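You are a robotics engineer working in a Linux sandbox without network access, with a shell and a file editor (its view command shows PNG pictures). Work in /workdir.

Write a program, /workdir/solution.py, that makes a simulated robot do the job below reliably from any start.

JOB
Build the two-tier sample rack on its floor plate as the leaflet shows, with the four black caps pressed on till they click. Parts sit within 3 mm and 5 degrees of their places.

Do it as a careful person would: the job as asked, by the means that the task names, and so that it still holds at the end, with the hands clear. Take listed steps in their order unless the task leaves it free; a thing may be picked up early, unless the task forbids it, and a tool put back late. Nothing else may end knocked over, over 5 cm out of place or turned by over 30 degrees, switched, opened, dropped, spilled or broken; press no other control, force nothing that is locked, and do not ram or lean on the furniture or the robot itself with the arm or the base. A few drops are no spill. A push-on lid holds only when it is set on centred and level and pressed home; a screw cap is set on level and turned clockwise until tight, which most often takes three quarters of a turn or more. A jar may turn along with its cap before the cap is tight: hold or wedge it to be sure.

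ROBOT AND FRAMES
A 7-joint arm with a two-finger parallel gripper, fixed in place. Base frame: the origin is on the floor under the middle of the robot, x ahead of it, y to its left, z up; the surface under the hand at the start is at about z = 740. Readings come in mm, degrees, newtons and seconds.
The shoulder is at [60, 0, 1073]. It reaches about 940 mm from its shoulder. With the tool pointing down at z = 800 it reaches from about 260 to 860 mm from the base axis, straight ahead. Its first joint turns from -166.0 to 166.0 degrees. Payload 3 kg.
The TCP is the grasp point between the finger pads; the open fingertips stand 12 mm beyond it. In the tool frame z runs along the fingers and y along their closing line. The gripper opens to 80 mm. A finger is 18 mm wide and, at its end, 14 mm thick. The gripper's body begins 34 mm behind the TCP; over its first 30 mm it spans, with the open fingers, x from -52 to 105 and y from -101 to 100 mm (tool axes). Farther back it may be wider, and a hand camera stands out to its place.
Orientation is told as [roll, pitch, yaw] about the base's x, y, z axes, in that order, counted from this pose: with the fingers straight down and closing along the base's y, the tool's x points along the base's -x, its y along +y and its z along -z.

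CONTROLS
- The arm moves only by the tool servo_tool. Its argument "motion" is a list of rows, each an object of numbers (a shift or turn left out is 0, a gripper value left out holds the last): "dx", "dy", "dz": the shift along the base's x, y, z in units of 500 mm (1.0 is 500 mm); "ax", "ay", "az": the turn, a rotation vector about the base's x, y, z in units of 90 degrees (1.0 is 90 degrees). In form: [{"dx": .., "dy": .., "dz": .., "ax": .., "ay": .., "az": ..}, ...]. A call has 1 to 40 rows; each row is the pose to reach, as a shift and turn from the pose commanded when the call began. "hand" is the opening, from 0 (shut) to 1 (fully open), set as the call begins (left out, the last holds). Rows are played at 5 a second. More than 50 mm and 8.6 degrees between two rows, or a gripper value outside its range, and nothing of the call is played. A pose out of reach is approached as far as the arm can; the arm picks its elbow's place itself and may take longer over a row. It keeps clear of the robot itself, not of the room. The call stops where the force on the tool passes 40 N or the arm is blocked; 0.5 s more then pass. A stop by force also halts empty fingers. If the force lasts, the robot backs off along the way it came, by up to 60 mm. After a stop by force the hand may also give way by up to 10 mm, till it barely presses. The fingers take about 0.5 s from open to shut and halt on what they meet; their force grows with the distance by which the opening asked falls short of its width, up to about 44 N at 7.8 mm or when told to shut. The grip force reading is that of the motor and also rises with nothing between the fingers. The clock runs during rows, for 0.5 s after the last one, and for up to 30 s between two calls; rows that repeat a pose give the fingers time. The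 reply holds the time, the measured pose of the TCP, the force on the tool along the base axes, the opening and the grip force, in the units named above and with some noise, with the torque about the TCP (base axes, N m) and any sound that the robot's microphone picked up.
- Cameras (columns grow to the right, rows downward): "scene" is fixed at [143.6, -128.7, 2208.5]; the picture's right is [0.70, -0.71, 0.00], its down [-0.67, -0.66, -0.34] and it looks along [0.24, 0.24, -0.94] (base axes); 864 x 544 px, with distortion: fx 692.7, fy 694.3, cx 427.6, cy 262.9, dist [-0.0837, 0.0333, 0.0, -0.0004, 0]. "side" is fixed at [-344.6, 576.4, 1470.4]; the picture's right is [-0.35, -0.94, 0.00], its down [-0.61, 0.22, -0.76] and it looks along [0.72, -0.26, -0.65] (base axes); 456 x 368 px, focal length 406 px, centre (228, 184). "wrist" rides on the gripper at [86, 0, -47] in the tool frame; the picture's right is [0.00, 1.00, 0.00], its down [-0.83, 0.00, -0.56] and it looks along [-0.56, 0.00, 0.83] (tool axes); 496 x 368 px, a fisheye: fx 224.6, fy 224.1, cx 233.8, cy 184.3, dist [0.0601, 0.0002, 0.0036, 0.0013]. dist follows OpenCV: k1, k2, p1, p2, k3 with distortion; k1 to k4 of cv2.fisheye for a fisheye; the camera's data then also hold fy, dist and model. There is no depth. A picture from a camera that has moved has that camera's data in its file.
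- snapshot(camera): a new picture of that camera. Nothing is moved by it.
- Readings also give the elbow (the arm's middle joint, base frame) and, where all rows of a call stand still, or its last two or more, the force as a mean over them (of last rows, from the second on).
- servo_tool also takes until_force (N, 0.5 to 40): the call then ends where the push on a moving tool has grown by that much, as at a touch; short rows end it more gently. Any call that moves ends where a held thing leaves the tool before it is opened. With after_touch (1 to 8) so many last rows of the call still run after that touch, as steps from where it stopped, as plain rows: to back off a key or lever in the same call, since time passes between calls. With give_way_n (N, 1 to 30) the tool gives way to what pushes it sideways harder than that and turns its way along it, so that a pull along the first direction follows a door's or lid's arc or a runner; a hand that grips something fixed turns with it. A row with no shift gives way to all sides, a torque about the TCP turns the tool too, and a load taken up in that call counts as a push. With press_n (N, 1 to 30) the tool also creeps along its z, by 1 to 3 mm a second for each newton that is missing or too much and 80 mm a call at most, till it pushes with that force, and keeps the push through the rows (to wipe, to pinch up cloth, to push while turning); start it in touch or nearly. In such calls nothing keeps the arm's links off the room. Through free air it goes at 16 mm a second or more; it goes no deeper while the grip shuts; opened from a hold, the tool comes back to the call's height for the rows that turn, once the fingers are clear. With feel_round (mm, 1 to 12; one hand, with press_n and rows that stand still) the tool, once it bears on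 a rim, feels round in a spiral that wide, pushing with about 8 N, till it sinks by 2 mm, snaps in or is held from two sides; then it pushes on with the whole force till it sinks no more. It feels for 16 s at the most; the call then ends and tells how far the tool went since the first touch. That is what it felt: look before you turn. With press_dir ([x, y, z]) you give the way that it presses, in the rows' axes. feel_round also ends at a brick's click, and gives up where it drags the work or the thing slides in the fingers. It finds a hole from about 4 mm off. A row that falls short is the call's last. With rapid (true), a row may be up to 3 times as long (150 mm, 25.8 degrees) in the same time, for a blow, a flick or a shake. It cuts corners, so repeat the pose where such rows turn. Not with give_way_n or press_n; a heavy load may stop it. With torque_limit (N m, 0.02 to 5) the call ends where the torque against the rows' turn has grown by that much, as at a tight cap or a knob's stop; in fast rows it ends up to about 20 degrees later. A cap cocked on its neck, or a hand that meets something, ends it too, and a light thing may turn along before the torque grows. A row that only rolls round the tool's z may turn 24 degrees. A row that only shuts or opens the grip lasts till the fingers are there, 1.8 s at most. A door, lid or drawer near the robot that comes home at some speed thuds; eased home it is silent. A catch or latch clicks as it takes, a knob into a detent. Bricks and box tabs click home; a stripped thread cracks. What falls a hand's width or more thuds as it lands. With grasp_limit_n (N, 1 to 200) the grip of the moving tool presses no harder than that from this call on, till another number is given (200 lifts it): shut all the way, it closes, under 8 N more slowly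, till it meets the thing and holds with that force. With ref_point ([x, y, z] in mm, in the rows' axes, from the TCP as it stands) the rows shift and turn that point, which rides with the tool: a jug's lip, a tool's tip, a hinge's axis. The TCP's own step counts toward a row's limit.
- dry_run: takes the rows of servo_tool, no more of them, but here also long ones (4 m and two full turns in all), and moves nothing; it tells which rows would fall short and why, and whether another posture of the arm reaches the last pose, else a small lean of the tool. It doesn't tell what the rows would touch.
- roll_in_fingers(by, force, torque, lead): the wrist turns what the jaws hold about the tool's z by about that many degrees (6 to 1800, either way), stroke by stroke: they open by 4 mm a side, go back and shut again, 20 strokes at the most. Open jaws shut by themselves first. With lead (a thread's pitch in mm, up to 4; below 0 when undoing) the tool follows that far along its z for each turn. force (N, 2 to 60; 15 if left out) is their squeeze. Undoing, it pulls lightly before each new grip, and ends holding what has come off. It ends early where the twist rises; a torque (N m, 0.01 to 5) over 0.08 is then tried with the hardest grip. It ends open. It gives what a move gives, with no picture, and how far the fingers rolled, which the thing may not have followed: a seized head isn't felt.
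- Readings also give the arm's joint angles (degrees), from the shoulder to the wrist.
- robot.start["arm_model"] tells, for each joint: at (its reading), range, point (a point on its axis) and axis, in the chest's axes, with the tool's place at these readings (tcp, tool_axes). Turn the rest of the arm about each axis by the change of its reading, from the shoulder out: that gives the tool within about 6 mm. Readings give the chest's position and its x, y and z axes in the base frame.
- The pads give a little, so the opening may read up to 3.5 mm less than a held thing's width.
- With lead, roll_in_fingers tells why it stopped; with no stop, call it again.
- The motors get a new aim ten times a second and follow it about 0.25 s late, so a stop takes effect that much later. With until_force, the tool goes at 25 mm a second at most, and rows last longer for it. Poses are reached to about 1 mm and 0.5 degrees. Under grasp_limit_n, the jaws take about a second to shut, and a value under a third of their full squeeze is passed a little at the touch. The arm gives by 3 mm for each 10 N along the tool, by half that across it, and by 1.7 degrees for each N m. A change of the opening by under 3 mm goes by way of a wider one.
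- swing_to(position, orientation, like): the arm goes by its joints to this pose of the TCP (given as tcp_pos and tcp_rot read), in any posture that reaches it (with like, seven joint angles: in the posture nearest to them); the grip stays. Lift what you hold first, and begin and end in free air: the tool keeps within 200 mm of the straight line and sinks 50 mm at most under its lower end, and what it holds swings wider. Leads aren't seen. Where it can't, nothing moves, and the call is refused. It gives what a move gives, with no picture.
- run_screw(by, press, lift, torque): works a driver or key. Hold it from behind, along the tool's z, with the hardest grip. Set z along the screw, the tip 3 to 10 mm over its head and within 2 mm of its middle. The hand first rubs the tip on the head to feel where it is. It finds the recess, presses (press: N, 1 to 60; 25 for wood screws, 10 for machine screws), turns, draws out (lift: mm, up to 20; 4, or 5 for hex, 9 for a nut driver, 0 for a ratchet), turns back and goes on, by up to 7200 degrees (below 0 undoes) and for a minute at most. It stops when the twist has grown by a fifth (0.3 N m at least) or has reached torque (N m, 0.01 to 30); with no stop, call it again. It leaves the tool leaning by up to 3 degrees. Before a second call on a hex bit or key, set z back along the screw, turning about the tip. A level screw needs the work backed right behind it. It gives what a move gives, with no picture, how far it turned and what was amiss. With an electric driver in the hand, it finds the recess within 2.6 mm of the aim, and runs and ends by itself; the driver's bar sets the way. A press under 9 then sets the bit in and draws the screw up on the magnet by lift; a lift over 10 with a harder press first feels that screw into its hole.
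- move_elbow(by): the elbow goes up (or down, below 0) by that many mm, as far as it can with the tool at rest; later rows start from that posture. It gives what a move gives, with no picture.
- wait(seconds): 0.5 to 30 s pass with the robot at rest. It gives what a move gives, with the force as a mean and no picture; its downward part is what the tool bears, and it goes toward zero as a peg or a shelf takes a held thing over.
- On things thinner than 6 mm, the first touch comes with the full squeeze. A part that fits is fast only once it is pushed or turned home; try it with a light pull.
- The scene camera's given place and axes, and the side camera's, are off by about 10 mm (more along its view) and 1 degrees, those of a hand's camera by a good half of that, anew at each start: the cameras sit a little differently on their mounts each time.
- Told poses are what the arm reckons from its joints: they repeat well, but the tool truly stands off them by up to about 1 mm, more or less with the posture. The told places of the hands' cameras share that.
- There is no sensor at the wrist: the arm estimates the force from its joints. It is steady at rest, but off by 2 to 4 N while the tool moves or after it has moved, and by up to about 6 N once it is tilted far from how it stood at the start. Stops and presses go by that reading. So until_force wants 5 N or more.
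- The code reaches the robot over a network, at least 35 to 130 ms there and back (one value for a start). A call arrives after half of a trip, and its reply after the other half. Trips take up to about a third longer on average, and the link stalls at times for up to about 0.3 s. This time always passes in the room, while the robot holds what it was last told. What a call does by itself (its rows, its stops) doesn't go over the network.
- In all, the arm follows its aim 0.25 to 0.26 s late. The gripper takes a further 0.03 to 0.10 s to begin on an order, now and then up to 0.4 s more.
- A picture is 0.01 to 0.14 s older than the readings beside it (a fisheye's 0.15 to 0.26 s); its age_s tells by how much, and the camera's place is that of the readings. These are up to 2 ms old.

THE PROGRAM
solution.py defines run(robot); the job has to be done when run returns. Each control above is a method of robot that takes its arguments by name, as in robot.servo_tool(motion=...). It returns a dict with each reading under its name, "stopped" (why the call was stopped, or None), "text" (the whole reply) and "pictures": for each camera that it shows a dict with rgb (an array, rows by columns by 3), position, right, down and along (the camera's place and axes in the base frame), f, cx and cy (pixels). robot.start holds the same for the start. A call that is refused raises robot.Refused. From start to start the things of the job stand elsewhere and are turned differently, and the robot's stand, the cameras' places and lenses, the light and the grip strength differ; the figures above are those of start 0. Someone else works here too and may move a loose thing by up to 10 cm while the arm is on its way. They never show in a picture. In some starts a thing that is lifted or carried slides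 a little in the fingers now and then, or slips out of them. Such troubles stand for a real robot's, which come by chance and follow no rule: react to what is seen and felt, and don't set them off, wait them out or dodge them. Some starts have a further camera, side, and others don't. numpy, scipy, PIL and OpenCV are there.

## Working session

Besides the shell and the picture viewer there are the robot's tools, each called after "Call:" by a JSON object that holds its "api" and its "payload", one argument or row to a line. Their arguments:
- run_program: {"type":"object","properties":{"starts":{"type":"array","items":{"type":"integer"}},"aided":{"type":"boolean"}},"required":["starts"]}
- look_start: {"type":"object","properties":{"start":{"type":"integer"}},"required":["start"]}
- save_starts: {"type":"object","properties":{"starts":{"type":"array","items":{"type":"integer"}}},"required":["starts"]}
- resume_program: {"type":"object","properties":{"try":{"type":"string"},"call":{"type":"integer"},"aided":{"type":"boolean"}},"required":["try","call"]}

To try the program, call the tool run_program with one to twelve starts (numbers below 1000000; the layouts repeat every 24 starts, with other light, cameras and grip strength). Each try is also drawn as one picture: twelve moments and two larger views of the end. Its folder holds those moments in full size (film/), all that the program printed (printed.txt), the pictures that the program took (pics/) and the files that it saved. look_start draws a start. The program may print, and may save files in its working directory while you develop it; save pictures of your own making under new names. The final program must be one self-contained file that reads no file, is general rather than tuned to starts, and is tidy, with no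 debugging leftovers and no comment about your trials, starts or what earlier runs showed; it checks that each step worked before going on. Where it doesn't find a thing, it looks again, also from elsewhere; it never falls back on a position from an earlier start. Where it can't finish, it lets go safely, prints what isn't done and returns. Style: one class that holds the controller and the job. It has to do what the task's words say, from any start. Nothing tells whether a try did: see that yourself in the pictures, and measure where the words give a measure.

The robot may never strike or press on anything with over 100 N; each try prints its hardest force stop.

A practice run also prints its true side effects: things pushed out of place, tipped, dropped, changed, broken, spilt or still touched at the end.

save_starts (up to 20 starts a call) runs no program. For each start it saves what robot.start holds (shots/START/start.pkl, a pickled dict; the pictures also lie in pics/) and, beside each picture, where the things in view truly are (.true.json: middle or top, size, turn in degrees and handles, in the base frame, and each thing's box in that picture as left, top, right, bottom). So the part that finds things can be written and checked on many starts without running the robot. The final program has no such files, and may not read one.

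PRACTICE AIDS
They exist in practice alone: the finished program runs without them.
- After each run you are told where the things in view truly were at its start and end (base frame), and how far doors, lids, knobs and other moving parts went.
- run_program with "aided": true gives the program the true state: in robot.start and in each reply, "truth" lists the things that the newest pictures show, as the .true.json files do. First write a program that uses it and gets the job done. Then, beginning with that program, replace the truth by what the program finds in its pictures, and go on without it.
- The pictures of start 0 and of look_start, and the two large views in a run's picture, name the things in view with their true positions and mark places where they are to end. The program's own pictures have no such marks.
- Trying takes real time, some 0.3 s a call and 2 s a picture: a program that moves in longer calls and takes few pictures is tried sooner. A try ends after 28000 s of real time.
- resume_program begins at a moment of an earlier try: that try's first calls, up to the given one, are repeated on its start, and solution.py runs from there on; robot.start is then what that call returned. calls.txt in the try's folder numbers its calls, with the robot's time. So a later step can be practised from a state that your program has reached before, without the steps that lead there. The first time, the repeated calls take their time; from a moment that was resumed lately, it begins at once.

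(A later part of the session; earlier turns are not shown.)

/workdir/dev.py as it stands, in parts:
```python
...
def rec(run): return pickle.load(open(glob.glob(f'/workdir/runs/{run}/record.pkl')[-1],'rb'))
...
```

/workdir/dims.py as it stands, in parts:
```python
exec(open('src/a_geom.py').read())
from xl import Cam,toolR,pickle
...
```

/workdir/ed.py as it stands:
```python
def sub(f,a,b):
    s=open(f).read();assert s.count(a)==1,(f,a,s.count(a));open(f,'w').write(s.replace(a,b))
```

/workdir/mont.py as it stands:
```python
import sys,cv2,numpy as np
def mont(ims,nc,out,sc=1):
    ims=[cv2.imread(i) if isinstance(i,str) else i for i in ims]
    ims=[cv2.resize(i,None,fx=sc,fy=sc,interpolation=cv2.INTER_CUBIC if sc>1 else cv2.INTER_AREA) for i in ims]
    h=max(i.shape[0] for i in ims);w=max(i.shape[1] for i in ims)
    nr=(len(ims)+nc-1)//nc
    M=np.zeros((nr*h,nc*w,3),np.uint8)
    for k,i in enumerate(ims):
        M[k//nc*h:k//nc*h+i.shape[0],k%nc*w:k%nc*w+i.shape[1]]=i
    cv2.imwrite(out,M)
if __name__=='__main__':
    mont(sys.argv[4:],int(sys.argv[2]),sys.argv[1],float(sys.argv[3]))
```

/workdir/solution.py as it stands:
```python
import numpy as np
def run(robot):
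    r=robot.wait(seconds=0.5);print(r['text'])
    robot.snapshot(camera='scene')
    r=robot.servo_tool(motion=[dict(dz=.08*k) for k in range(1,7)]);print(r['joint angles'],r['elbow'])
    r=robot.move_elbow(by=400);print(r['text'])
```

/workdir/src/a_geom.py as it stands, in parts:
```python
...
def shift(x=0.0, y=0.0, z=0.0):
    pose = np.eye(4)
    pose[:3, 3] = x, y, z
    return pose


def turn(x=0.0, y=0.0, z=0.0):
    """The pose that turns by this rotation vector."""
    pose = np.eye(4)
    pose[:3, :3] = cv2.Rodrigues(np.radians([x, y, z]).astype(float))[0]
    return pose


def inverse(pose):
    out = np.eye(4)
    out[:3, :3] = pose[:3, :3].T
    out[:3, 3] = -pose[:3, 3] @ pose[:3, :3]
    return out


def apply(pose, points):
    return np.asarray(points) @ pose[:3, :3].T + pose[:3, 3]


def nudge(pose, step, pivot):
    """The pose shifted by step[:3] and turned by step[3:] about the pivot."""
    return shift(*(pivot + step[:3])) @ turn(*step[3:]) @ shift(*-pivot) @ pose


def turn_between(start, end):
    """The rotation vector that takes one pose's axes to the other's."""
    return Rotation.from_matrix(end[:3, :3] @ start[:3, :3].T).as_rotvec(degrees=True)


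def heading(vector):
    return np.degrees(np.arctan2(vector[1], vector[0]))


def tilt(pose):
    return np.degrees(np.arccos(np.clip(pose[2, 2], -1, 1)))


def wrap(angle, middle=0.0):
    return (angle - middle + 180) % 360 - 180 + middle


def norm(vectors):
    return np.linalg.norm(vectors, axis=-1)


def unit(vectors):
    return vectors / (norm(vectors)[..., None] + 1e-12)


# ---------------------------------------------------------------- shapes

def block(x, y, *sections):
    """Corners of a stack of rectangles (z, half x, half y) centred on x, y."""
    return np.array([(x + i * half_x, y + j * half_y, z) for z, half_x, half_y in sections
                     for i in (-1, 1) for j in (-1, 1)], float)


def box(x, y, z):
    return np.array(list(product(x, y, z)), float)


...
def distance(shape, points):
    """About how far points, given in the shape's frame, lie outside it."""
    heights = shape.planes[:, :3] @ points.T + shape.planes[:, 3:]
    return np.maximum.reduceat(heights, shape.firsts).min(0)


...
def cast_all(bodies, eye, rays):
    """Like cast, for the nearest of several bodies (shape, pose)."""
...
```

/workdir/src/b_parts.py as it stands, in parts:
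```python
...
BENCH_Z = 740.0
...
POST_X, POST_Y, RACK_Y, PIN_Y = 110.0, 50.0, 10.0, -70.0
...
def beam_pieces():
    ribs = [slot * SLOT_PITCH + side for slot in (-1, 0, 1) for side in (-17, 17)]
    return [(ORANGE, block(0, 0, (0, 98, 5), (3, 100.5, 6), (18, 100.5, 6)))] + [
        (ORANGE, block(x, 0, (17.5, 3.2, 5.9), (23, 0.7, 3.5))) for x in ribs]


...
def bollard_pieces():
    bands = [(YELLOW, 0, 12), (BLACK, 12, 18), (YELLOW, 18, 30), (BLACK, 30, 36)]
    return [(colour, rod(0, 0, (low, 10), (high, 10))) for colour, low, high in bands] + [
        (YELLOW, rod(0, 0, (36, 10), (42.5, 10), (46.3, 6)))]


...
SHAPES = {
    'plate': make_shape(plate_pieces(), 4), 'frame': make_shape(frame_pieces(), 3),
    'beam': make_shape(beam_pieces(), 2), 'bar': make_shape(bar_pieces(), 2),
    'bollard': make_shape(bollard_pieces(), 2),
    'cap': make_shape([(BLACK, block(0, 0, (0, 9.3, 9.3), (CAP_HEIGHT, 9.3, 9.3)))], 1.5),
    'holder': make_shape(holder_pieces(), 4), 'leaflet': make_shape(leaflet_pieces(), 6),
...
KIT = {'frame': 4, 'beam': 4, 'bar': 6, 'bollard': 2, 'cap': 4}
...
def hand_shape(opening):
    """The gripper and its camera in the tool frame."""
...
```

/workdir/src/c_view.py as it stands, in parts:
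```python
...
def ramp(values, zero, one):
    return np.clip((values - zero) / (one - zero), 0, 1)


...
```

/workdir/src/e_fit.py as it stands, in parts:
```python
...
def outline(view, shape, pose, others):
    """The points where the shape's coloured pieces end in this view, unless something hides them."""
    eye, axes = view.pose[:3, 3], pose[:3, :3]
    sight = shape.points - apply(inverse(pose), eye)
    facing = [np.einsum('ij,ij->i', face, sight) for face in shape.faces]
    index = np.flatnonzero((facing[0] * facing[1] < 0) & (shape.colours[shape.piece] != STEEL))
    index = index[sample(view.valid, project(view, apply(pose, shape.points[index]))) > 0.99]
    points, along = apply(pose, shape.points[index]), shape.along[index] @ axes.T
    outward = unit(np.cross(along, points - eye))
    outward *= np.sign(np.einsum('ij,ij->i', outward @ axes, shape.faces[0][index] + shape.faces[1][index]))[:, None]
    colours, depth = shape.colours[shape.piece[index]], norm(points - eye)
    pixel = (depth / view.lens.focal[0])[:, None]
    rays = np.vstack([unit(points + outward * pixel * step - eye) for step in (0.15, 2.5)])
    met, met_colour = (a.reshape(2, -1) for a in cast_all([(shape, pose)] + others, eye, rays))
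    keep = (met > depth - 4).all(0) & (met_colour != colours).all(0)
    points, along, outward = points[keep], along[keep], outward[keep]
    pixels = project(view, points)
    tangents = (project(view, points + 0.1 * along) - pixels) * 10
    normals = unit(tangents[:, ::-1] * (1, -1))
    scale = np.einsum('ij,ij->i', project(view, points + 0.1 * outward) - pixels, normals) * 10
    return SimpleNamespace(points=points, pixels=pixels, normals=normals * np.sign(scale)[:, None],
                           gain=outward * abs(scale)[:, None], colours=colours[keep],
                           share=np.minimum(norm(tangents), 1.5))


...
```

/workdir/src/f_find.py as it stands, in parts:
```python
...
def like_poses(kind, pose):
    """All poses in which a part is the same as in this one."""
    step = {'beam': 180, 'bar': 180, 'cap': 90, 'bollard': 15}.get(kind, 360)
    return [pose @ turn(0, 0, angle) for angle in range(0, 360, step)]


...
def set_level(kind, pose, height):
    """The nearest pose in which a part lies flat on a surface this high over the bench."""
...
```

View /workdir/v/a.png

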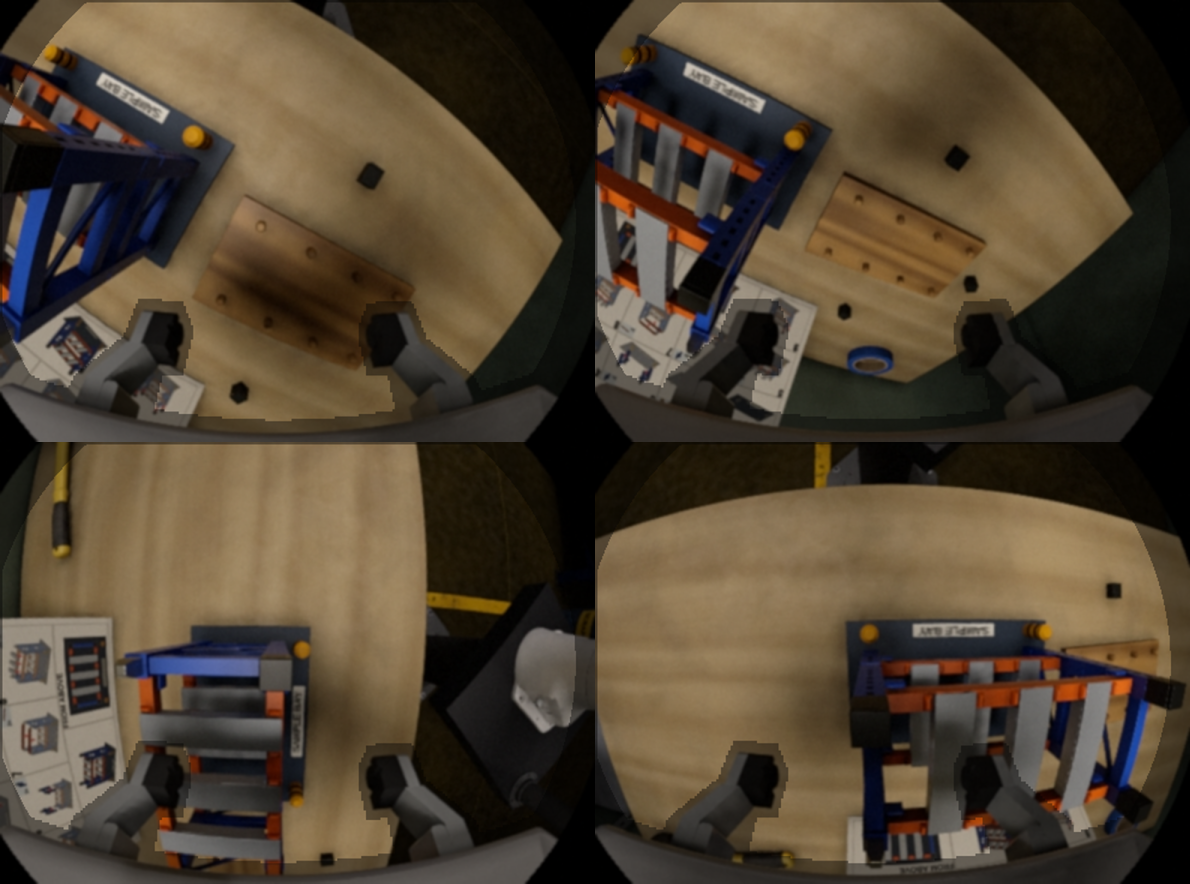

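```bash
cd /workdir && cp -r src src_v1 && python3 - <<'E'
from ed import sub
sub('src/b_parts.py',"(0, 98, 5), (3, 100.5, 6), (18, 100.5, 6)","(0, 97, 5), (3, 99.7, 6), (18, 99.7, 6)")
sub('src/b_parts.py',"(46.3, 6)","(46, 6)")
sub('src/a_geom.py','''def unit(vectors):
    return vectors / (norm(vectors)[..., None] + 1e-12)
''','''def unit(vectors):
    return vectors / (norm(vectors)[..., None] + 1e-12)


def dot(one, other):
    return np.einsum('...i,...i', one, other)


def across(vectors, axis):
    """The directions of the vectors' parts at right angles to the axis."""
    return unit(vectors - dot(vectors, axis)[..., None] * axis)
''')
s=open('src/e_fit.py').read().replace("np.einsum('ij,ij->i', ","dot(");open('src/e_fit.py','w').write(s)
E
cat > src/g_plan.py <<'E'
# ---------------------------------------------------------------- the arm

UP, DOWN = np.array([0.0, 0.0, 1.0]), turn(0, 180)
SHOULDER = np.array([60.0, 0.0, 1073.0])
UPPER_ARM, FOREARM, WRIST_BACK, WRIST_ASIDE = 326.6, 392.8, 210.0, 88.0
UPPER_ARM_KINK, FOREARM_KINK, MID_YAW = 14.6, 12.1, 45.0


def tool_pose(reading):
    pose = shift(*reading['tcp_pos'])
    pose[:3, :3] = Rotation.from_euler('xyz', reading['tcp_rot'], degrees=True).as_matrix()
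    return pose @ DOWN


def polar(tool):
    """A tool pose as seen from the shoulder: radius, bearing, height, two leans and yaw."""
    offset = tool[:2, 3] - SHOULDER[:2]
    local = turn(0, 0, -heading(offset)) @ tool @ DOWN
    lean = unit(np.cross(UP, local[:3, 2])) * tilt(local)
    yaw = wrap(heading((turn(*-lean) @ local)[:3, 0]), posture(tool).twist)
    return np.r_[norm(offset), heading(offset), tool[2, 3], lean[:2], yaw]


def from_polar(radius, bearing, z, lean_aside=0.0, lean_inward=0.0, yaw=0.0):
    return (shift(*SHOULDER[:2]) @ turn(0, 0, bearing) @ shift(radius, 0, z)
            @ turn(lean_aside, lean_inward) @ turn(0, 0, yaw) @ DOWN)


def span(tools):
    """How near the wrist can be to the shoulder at these tool poses."""
    behind = tools[..., :3, 3] - WRIST_BACK * tools[..., :3, 2] - SHOULDER
    return norm(behind - WRIST_ASIDE * across(behind, tools[..., :3, 2]))


def corner_angle(one, other, opposite):
    """The angle between two sides of a triangle."""
    return np.degrees(np.arccos(np.clip((one ** 2 + other ** 2 - opposite ** 2) / (2 * one * other), -1, 1)))


def posture(tools):
    """With the elbow on top: the wrist as seen from the shoulder, the axes of the forearm and of the wrist's
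    hinge, and how far the wrist is bent and the tool twisted."""
    axis = tools[..., :3, 2]
    behind = tools[..., :3, 3] - WRIST_BACK * axis - SHOULDER
    aside = ahead = unit(np.cross(axis, np.cross(UP, behind)))
    for _ in range(3):
        wrist = behind - WRIST_ASIDE * aside
        dip = np.radians(corner_angle(norm(wrist), FOREARM, UPPER_ARM) + FOREARM_KINK)[..., None]
        forearm = np.cos(dip) * unit(wrist) - np.sin(dip) * across(UP, unit(wrist))
        aside = across(forearm + 0.6 * ramp(dot(forearm, axis), 0.8, 0.95)[..., None] * ahead, axis)
    bend = heading([dot(forearm, axis), dot(forearm, aside) * np.sign(dot(aside, ahead))])
    twist = wrap(heading([-dot(aside, tools[..., :3, 0]), -dot(aside, tools[..., :3, 1])]), MID_YAW)
    return SimpleNamespace(wrist=wrist, forearm=forearm, hinge=np.cross(aside, axis), bend=bend, twist=twist)


def joint_angles(tool):
    arm = posture(tool)
    left = unit(np.cross(UP, arm.wrist))
    upper = heading([arm.wrist[2], norm(arm.wrist[:2])]) - corner_angle(norm(arm.wrist), UPPER_ARM, FOREARM)
    elbow = 180 - corner_angle(UPPER_ARM, FOREARM, norm(arm.wrist)) + UPPER_ARM_KINK + FOREARM_KINK
    roll = heading([left @ arm.hinge, np.cross(left, arm.hinge) @ arm.forearm])
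    return np.array([heading(arm.wrist), upper - UPPER_ARM_KINK, 0, elbow, roll, arm.bend, -arm.twist])


def strain(tools):
    """How awkward these tool poses are for the arm; infinite where they are out of reach."""
    arm, length, lean = posture(tools), span(tools), 180 - tilt(tools)
    twist = abs(arm.twist - MID_YAW)
    cost = (lean / 30 + 0.3 * ramp(length, 230, 185) + 0.3 * ramp(length, 690, 716) + 0.4 * ramp(twist, 120, 158)
            + ramp(lean, 15, 30) * (2 * ramp(arm.bend, 35, 10) + ramp(twist, 120, 158)))
    possible = (185 < length) & (length < 716) & (lean < 62) & (twist < 158) & (arm.bend > np.minimum(lean - 20, 10))
    return np.where(possible & (arm.bend < 170), cost, np.inf)


def into_reach(tool, nearest=208):
    """The pose, moved toward the robot or away from it till it is well within reach."""
    outward = unit(tool[:2, 3] - SHOULDER[:2])
    for _ in range(100):
        length = span(tool)
        if nearest < length < 712:
            break
        tool = shift(*outward * (4 if length < 400 else -4)) @ tool
    return tool


def arm_balls(tool):
    """The middles and radii of balls that make up the wrist and the forearm, which bulges along the wrist's hinge."""
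    arm = posture(tool)
    balls = np.array([(back, 0, 60) for back in (0, 60, 120, 180, 240)] + [(0, 82, 50), (60, 85, 40), (120, 70, 45)])
    return SHOULDER + arm.wrist + balls[:, :2] @ [-arm.forearm, arm.hinge], balls[:, 2]


# ---------------------------------------------------------------- room

AMPLE = 12.0


def obstacles(bodies):
    """The points along the bodies' edges, and the bodies that have wide faces."""
    points = np.vstack([apply(pose, shape.points) for shape, pose in bodies])
    cells = np.round(points / 2.5).astype(int) @ (1, 2000, 4000000)
    return SimpleNamespace(points=points[np.unique(cells, return_index=True)[1]],
                           boards=[(shape, pose) for shape, pose in bodies if shape.radius > 120])


def near_to(points, corners):
    """Those of the points that lie near the box round the corners."""
    return points[((points > corners.min(0) - AMPLE) & (points < corners.max(0) + AMPLE)).all(1)]


def room(shape, poses, around):
    """About the least gap, up to an ample one, that a shape keeps from the obstacles in these poses."""
    points, gap = near_to(around.points, np.vstack([apply(pose, shape.corners) for pose in poses])), AMPLE
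    for pose in poses:
        gap = distance(shape, near_to(apply(inverse(pose), points), shape.corners)).min(initial=gap)
        for board, at in around.boards:
            gap = distance(board, near_to(apply(inverse(at) @ pose, shape.points), board.corners)).min(initial=gap)
        if gap < 0:
            break
    return gap


def hand_room(tool, opening, around):
    """The least gap that the hand and the arm have at this pose, and the hand as it draws back or rises from there."""
    hand = hand_shape(round(opening))
    if apply(tool, hand.corners)[:, 2].min() < BENCH_Z + 1.5:
        return 0.0
    middles, radii = arm_balls(tool)
    high = around.points[around.points[:, 2] > middles[:, 2].min() - 90]
    gaps = [norm(high[:, None] - middles).min(0, initial=np.inf)]
    gaps += [distance(board, apply(inverse(at), middles)) for board, at in around.boards]
    poses = [tool @ shift(0, 0, -length) for length in (0, 8, 20, 35, 55, 80, 110, 150, 200, 260)]
    poses += [shift(0, 0, length) @ tool for length in (10, 25, 45, 70, 100, 140, 190) if tilt(tool) < 175]
    return min((np.min(gaps, axis=0) - radii).min() - 10, room(hand, poses, around))


def is_covered(kind, pose, bodies):
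    """Whether one of the bodies lies over a part."""
    points = apply(pose, SHAPES[kind].points[::2])
    eye = points.mean(0) + 1e5 * UP
    return (cast_all(bodies, eye, unit(points - eye))[0] < norm(points - eye) - 3).mean() > 0.06


# ---------------------------------------------------------------- grasps

RELEASE = 9.0
# The turns in which a part is set down on its way to standing upright, the last stage first.
# A cap that is set on its edge and a bar that is set on its end tip over to upright.
STAGES = {
    'frame': [[turn()], [turn(0, -90), turn(0, 79)]],
    'beam': [[turn()], [turn(0, 90)], [turn(90), turn(-90)]],
    'bar': [[turn(), turn(90)], [turn(0, 180)], [turn(0, 90), turn(0, -90)]],
    'bollard': [[turn()], [turn(0, 90)], [turn(0, 180)]],
    'cap': [[turn(), turn(0, 15)], [turn(0, 90), turn(0, 105)], [turn(0, 180)]],
}


def holds(kind):
    """Where the fingers can close on a part: point, closing axis, width and cost. A cost over 1 is no hold to build with."""
    if kind == 'frame':
        return ([((0, y, 89), 0, 12, abs(y) / 80) for y in (0, -12, 12, -24, 24)]
                + [((0, y, z), axis, 17.6, 1.2) for y in (-POST_Y, POST_Y) for z in range(10, 96, 6) for axis in (0, 1)])
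    if kind == 'beam':
        return ([((x, 0, 12), 1, 12, abs(abs(x) - 20) / 70) for x in range(-60, 61, 20)]
                + [((x, 0, 9), 1, 12, 1.6) for x in (-85, 85)]
                + [((x, y, 9), 2, 18, 1.2 + abs(x) / 100) for x in (0, -50, 50, -58, 58, -85, 85) for y in (-3, 3)])
    if kind == 'bar':
        return [((x, y, z), axis, width, cost + abs(y) / 40) for y in (0, -15, 15, -30, 30, -45, 45)
                for x, z, axis, width, cost in ((0, 11.5, 0, 26, 0), (0, 6, 0, 24, 1.2), (-4, 8, 2, 16, 1.2), (4, 8, 2, 16, 1.2))]
    if kind == 'bollard':
        return [((0, 0, z), 1, 20, abs(z - 34) / 50) for z in (12, 17, 22, 28, 34)]
    return [((0, 0, z), 1, 19, 0) for z in (9, 15)]


@lru_cache(maxsize=None)
def grasps(kind):
    """The poses of the tool in a part's frame in which it can hold the part, with the openings that fit round it."""
    shape, found = SHAPES[kind], []
    pad, part = box(np.linspace(-8, 8, 5), [0], np.linspace(-6, 11, 8)), obstacles([(shape, np.eye(4))])
    for (point, axis, width, cost), flip, lean, back in product(holds(kind), (0, 180), range(0, 360, 15), range(0, 13, 3)):
        closing = [turn(0, 0, 90), turn(), turn(90)][axis] @ turn(0, 0, flip)
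        pose = shift(*point) @ closing @ turn(0, lean) @ DOWN @ shift(0, 0, -back)
        layers = pad + np.outer([1.5 - width / 2, width / 2 - 1.5, -0.6 - width / 2, width / 2 + 0.6], (0, 1, 0))[:, None]
        shares = (distance(shape, apply(pose, layers.reshape(-1, 3))) < 0).reshape(4, -1).mean(1)
        if shares[:2].min() > 0.2 and not shares[2:].any():
            openings = [width + spare for spare in (18, 10) if room(hand_shape(round(width + spare)), [pose], part) > 1.5]
            if width + 10 in openings:
                found.append(SimpleNamespace(pose=pose, width=width, openings=openings, exact=cost < 1 and tilt(pose) > 148,
                                             cost=cost + back / 30 + ramp(shares[:2].min(), 0.5, 0.1)))
    return found


def on_bench(kind, spots, rests):
    """Poses of a part on these spots of the bench, in these turns and facing every way."""
    shape = SHAPES[kind]
    rests = [rest @ shift(*-shape.middle) for rest in rests]
    return [shift(*spot - UP * apply(rest, shape.corners)[:, 2].min()) @ turn(0, 0, yaw) @ rest
            for spot, rest, yaw in product(spots, rests, range(0, 360, 30))]


def pose_costs(tools, tried):
    """The strain of tool poses, more for those that were tried before, and their twists."""
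    costs, twists = np.full(tools.shape[:-2], np.inf), np.zeros(tools.shape[:-2])
    above = (tilt(tools) > 118) & ((tools[..., 2, :3] @ hand_shape(20).corners.T).min(-1) + tools[..., 2, 3] > BENCH_Z + 2)
    costs[above] = strain(tools[above]) + sum(0.7 * (abs(tools[above] - pose) < (0.3, 0.3, 0.3, 10)).all((1, 2)) for pose in tried)
    twists[above] = posture(tools[above]).twist
    return costs, twists


def plan_transfer(kind, pose, ends, bodies, tried=(), exact=False, accept=lambda end: True):
    """The best way to take a part from its pose and to set it down in one of the ends, or None.

    It is made of a grasp, the tool's pose when it takes the part, the hand's opening before that, and the end.
    """
    options, around = [grasp for grasp in grasps(kind) if grasp.exact or not exact], obstacles(bodies)
    takes, puts = (np.array(poses)[:, None] @ [grasp.pose for grasp in options] for poses in (like_poses(kind, pose), ends))
    (take_cost, take_twist), (put_cost, put_twist) = pose_costs(takes, tried), pose_costs(puts, tried)
    costs = (np.array([grasp.cost for grasp in options]) + take_cost[:, None] + put_cost
             + (abs(take_twist[:, None] - put_twist) + abs(put_twist - MID_YAW)) / 900 + tilt(np.array(ends))[:, None] / 20)
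    openings, checked = {}, set()

    def tightness(tool, opening):
        gap = hand_room(tool, opening, around)
        return 1.5 * ramp(gap, AMPLE, 2) ** 2 if gap > 2 else np.inf

    while costs.min() < np.inf:
        start, end, number = np.unravel_index(costs.argmin(), costs.shape)
        grasp = options[number]
        if (start, number) not in openings:
            cost, openings[start, number] = min((tightness(takes[start, number], opening) + 0.1 * rank, opening)
                                                for rank, opening in enumerate(grasp.openings))
            costs[start, :, number] += cost
        elif (end, number) not in checked:
            checked.add((end, number))
            costs[:, end, number] += tightness(puts[end, number], grasp.width + RELEASE)
        elif accept(ends[end]):
            return SimpleNamespace(grasp=grasp, tool=takes[start, number], opening=openings[start, number],
                                   end=ends[end], cost=costs[start, end, number])
        else:
            costs[:, end] = np.inf
    return None


def plan_aside(kind, pose, spots, bodies, tried=()):
    """A transfer to one of the spots that stands a part upright, or else brings it a stage nearer to that."""
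    around, later = obstacles(bodies), []

    def accept(end):
        return room(SHAPES[kind], [end], around) > 8 and (not later or plan_transfer(kind, end, later, bodies))

    for rests in STAGES[kind]:
        plan = plan_transfer(kind, pose, on_bench(kind, spots, rests), bodies, tried, accept=accept)
        if plan:
            return plan
        later = on_bench(kind, spots, rests)
    return None


def plan_lift(kind, pose, bodies):
    """The best way just to lift a part out from between the bodies, or None."""
    return None if is_covered(kind, pose, bodies) else plan_transfer(kind, pose, like_poses(kind, shift(0, 0, 1) @ pose), bodies)


# ---------------------------------------------------------------- routes

def height_map(things, held):
    """The heights that a travelling hand has to clear, in cells of 10 mm round the robot. A loose frame may have been moved."""
    frames_known = sum(thing.kind == 'frame' for thing in things) == KIT['frame']
    heights = np.full((300, 300), BENCH_Z + (45 if frames_known else 130), np.float32)
    for thing in (thing for thing in things if thing is not held):
        points = apply(thing.pose, SHAPES[thing.kind].points)
        margin = 11 if thing.kind == 'frame' and thing.place is None else 3
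        for top in np.linspace(points[:, 2].max(), BENCH_Z, 12 if thing.kind == 'leaflet' else 1):
            upper = points[points[:, 2] > (top - 30 if thing.kind == 'leaflet' else 0)]
            hull = cv2.convexHull((upper[:, 1::-1] / 10 + 150).astype(np.int32))
            stamp = cv2.fillConvexPoly(np.zeros_like(heights), hull, float(top))
            heights = np.maximum(heights, cv2.polylines(stamp, [hull], True, float(top), 2 * margin + 1))
    return heights


def lift_needed(heights, tool, carried):
    """How far the tool has to rise for the arm, the hand and what it carries (points in the tool frame) to pass."""
    middles, radii = arm_balls(tool)
    skin = middles[:, None] + radii[:, None, None] * box((-2, -1, 0, 1, 2), (-2, -1, 0, 1, 2), [-1])
    points = np.vstack([apply(tool, carried), skin.reshape(-1, 3)])
    cells = np.clip(points[:, :2] / 10 + 150, 0, 299).astype(int)
    return max(0.0, (heights[cells[:, 0], cells[:, 1]] + 15 - points[:, 2]).max())


def route(start, goal, heights, carried):
    """Poses that lead round the robot from start to goal, over everything in between."""
    one, two = polar(start), polar(goal)
    count = int(max(abs(two - one) / (25, 2.5, 60, 7, 7, 7))) + 2
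    steps = np.linspace(one, two, count)
    for step, _ in product(steps, range(2)):
        step[2] += lift_needed(heights, into_reach(from_polar(*step)), carried)
    levels = ndimage.maximum_filter1d(steps[:, 2], 3)
    steps[:, 2] = np.minimum(np.maximum.accumulate(levels), np.maximum.accumulate(levels[::-1])[::-1])
    steps = np.vstack([np.linspace(one, steps[0], 5)[1:], steps[1:-1], np.linspace(steps[-1], two, 5)[:-1]])
    return [into_reach(from_polar(*step)) for step in steps] + [goal]


def viewpoint(camera_in_tool, target, side, slope, reach):
    """The tool pose in which the wrist camera looks down at the target from that side of the robot's bearing."""
    yaw = heading(target - SHOULDER) + side
    tool = turn(0, 0, yaw) @ turn(0, slope - 90 + tilt(camera_in_tool)) @ DOWN
    return into_reach(shift(*target - apply(tool @ camera_in_tool, (0, 0, reach))) @ tool, 265)


def spaced(start, poses, stride):
    """Poses along the lines from start through these poses, at most a stride and 8 degrees apart."""
    corners = [start] + list(poses)
    legs = [np.r_[b[:3, 3] - a[:3, 3], turn_between(a, b)] for a, b in zip(corners, corners[1:])]
    marks = np.cumsum([0] + [max(norm(leg[:3]) / stride, norm(leg[3:]) / min(8, stride), 1e-6) for leg in legs])
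    stops = np.interp(np.linspace(0, marks[-1], int(np.ceil(marks[-1])) + 1)[1:], marks, range(len(marks))) - 1e-9
    return [nudge(corners[int(at)], legs[int(at)] * (at % 1), corners[int(at)][:3, 3]) for at in stops]


E
sed -i 's/np.clip(pose\[2, 2\], -1, 1)/np.clip(pose[..., 2, 2], -1, 1)/' src/a_geom.py
cat > t16.py <<'E'
from dev import *
for k in KIT:
    t=time.time();g=grasps(k);print(k,len(g),sum(x.exact for x in g),round(time.time()-t,1))
print(joint_angles(shift(533.2,60,1070.5)@DOWN), joint_angles(from_polar(500,0,770,60,0,0)),joint_angles(from_polar(250,0,755)))
R=rec('011_start3');r=R[60];B=[(SHAPES[k],p) for k,p,_ in r['things']]
spots=[np.array([420,-420,740.]),np.array([400,250,740.])]
B=[b for b in B if min(norm(b[1][:3,3]-s) for s in spots)>140]
for k,rest in [('beam',turn(90)),('bar',turn(0,180)),('bar',turn(0,90)),('cap',turn(0,90)),('cap',turn(0,180)),('bollard',turn(0,90)),('bollard',turn(0,180)),('frame',turn(0,-90)),('frame',turn(0,79)),('frame',turn(90))]:
  for p in on_bench(k,spots[:1],[rest])[::4]:
    t=time.time();out=[]
    for n in range(4):
        pl=plan_aside(k,p,spots,B)
        if not pl: out.append('NONE');break
        out.append('%.0f>%.0f:t%.0f c%.1f'%(180-tilt(pl.tool),180-tilt(pl.end@pl.grasp.pose),tilt(pl.end),pl.cost));p=pl.end
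        if tilt(p)<20 or k=='bar' and abs(p[2,1])>.9: break
        p=set_level(k,p,0) if k=='cap' else p
    print(k,round(tilt(rest)),out,round(time.time()-t,1))
E
python3 t16.py
```

```text
frame 2101 153 8.0
beam 1632 298 2.2
bar 2973 244 2.5
bollard 1172 244 0.8
cap 480 100 0.2
[  7.23 -12.04   0.   131.74  -0.    60.3    7.23] [-17.01  38.75   0.   118.81  62.83  68.56 -66.92] [  0.    14.71   0.   177.08   0.   -11.79  -0.  ]
beam 90 ['45>45:t90 c10.6', '60>30:t0 c3.3'] 0.3
beam 90 ['45>45:t90 c10.6', '45>45:t0 c7.0'] 0.2
beam 90 ['45>45:t90 c10.5', '60>30:t0 c3.3'] 0.2
bar 180 ['45>45:t90 c9.5'] 0.2
bar 180 ['45>45:t90 c9.5'] 0.1
bar 180 ['45>45:t90 c9.5'] 0.1
bar 90 ['30>60:t90 c9.0'] 0.2
bar 90 ['30>60:t90 c8.9'] 0.2
bar 90 ['45>45:t90 c9.3'] 0.1
cap 90 ['45>30:t15 c3.9'] 0.0
cap 90 ['0>0:t90 c4.8', '30>45:t15 c5.3'] 0.3
cap 90 ['30>45:t15 c3.8'] 0.0
cap 180 ['0>0:t180 c9.0', '0>0:t180 c9.0', '0>0:t180 c9.0', '0>0:t180 c9.0'] 2.8
cap 180 ['0>0:t180 c9.0', '0>0:t180 c9.0', '0>0:t180 c9.0', '0>0:t180 c9.0'] 2.6
cap 180 ['0>0:t180 c9.0', '0>0:t180 c9.0', '0>0:t180 c9.0', '0>0:t180 c9.0'] 2.6
bollard 90 ['0>0:t90 c4.8', '30>60:t0 c5.1'] 0.5
bollard 90 ['0>0:t90 c4.8', '30>60:t0 c5.6'] 0.4
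bollard 90 ['30>60:t0 c4.1'] 0.1
bollard 180 ['60>30:t90 c8.9', '30>60:t0 c6.8'] 0.4
bollard 180 ['60>30:t90 c8.9', '30>60:t0 c6.8'] 0.4
bollard 180 ['60>30:t90 c8.9', '30>60:t0 c6.8'] 0.4
frame 90 ['30>60:t0 c6.5'] 0.1
frame 90 ['30>60:t0 c5.2'] 0.1
frame 90 ['0>0:t90 c6.0', '30>60:t0 c5.9'] 0.6
frame 79 ['34>45:t0 c4.5'] 0.1
frame 79 ['4>4:t79 c5.5', '19>60:t0 c4.5'] 0.3
frame 79 ['19>60:t0 c4.1'] 0.1
frame 90 ['60>30:t0 c3.3'] 0.1
frame 90 ['60>30:t0 c3.8'] 0.2
frame 90 ['NONE'] 0.1
```

```bash
cd /workdir && cat build.sh && wc -l src/*.py
```

```text
#!/bin/bash
# build.sh -> dev build; build.sh final -> strips DEV lines
cd /workdir; cat src/*.py > solution.py
if [ "$1" = final ]; then python3 - <<'P'
import re
s=''.join(l for l in open('solution.py') if not l.rstrip().endswith('# DEV'))
s=s.replace('      RackBuilder(robot).build()','    RackBuilder(robot).build()')
s=re.sub(r'\n{4,}','\n\n\n',s);s=re.sub(r'\n\n\n(    \S)',r'\n\n\1',s).rstrip()+'\n'
open('solution.py','w').write(s)
P
fi
python3 -m py_compile solution.py && wc -l solution.py
  158 src/a_geom.py
   92 src/b_parts.py
   62 src/c_view.py
   34 src/d_colour.py
  126 src/e_fit.py
  264 src/f_find.py
  318 src/g_plan.py
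  487 src/h_job.py
   13 src/i_dev.py
 1554 total
```

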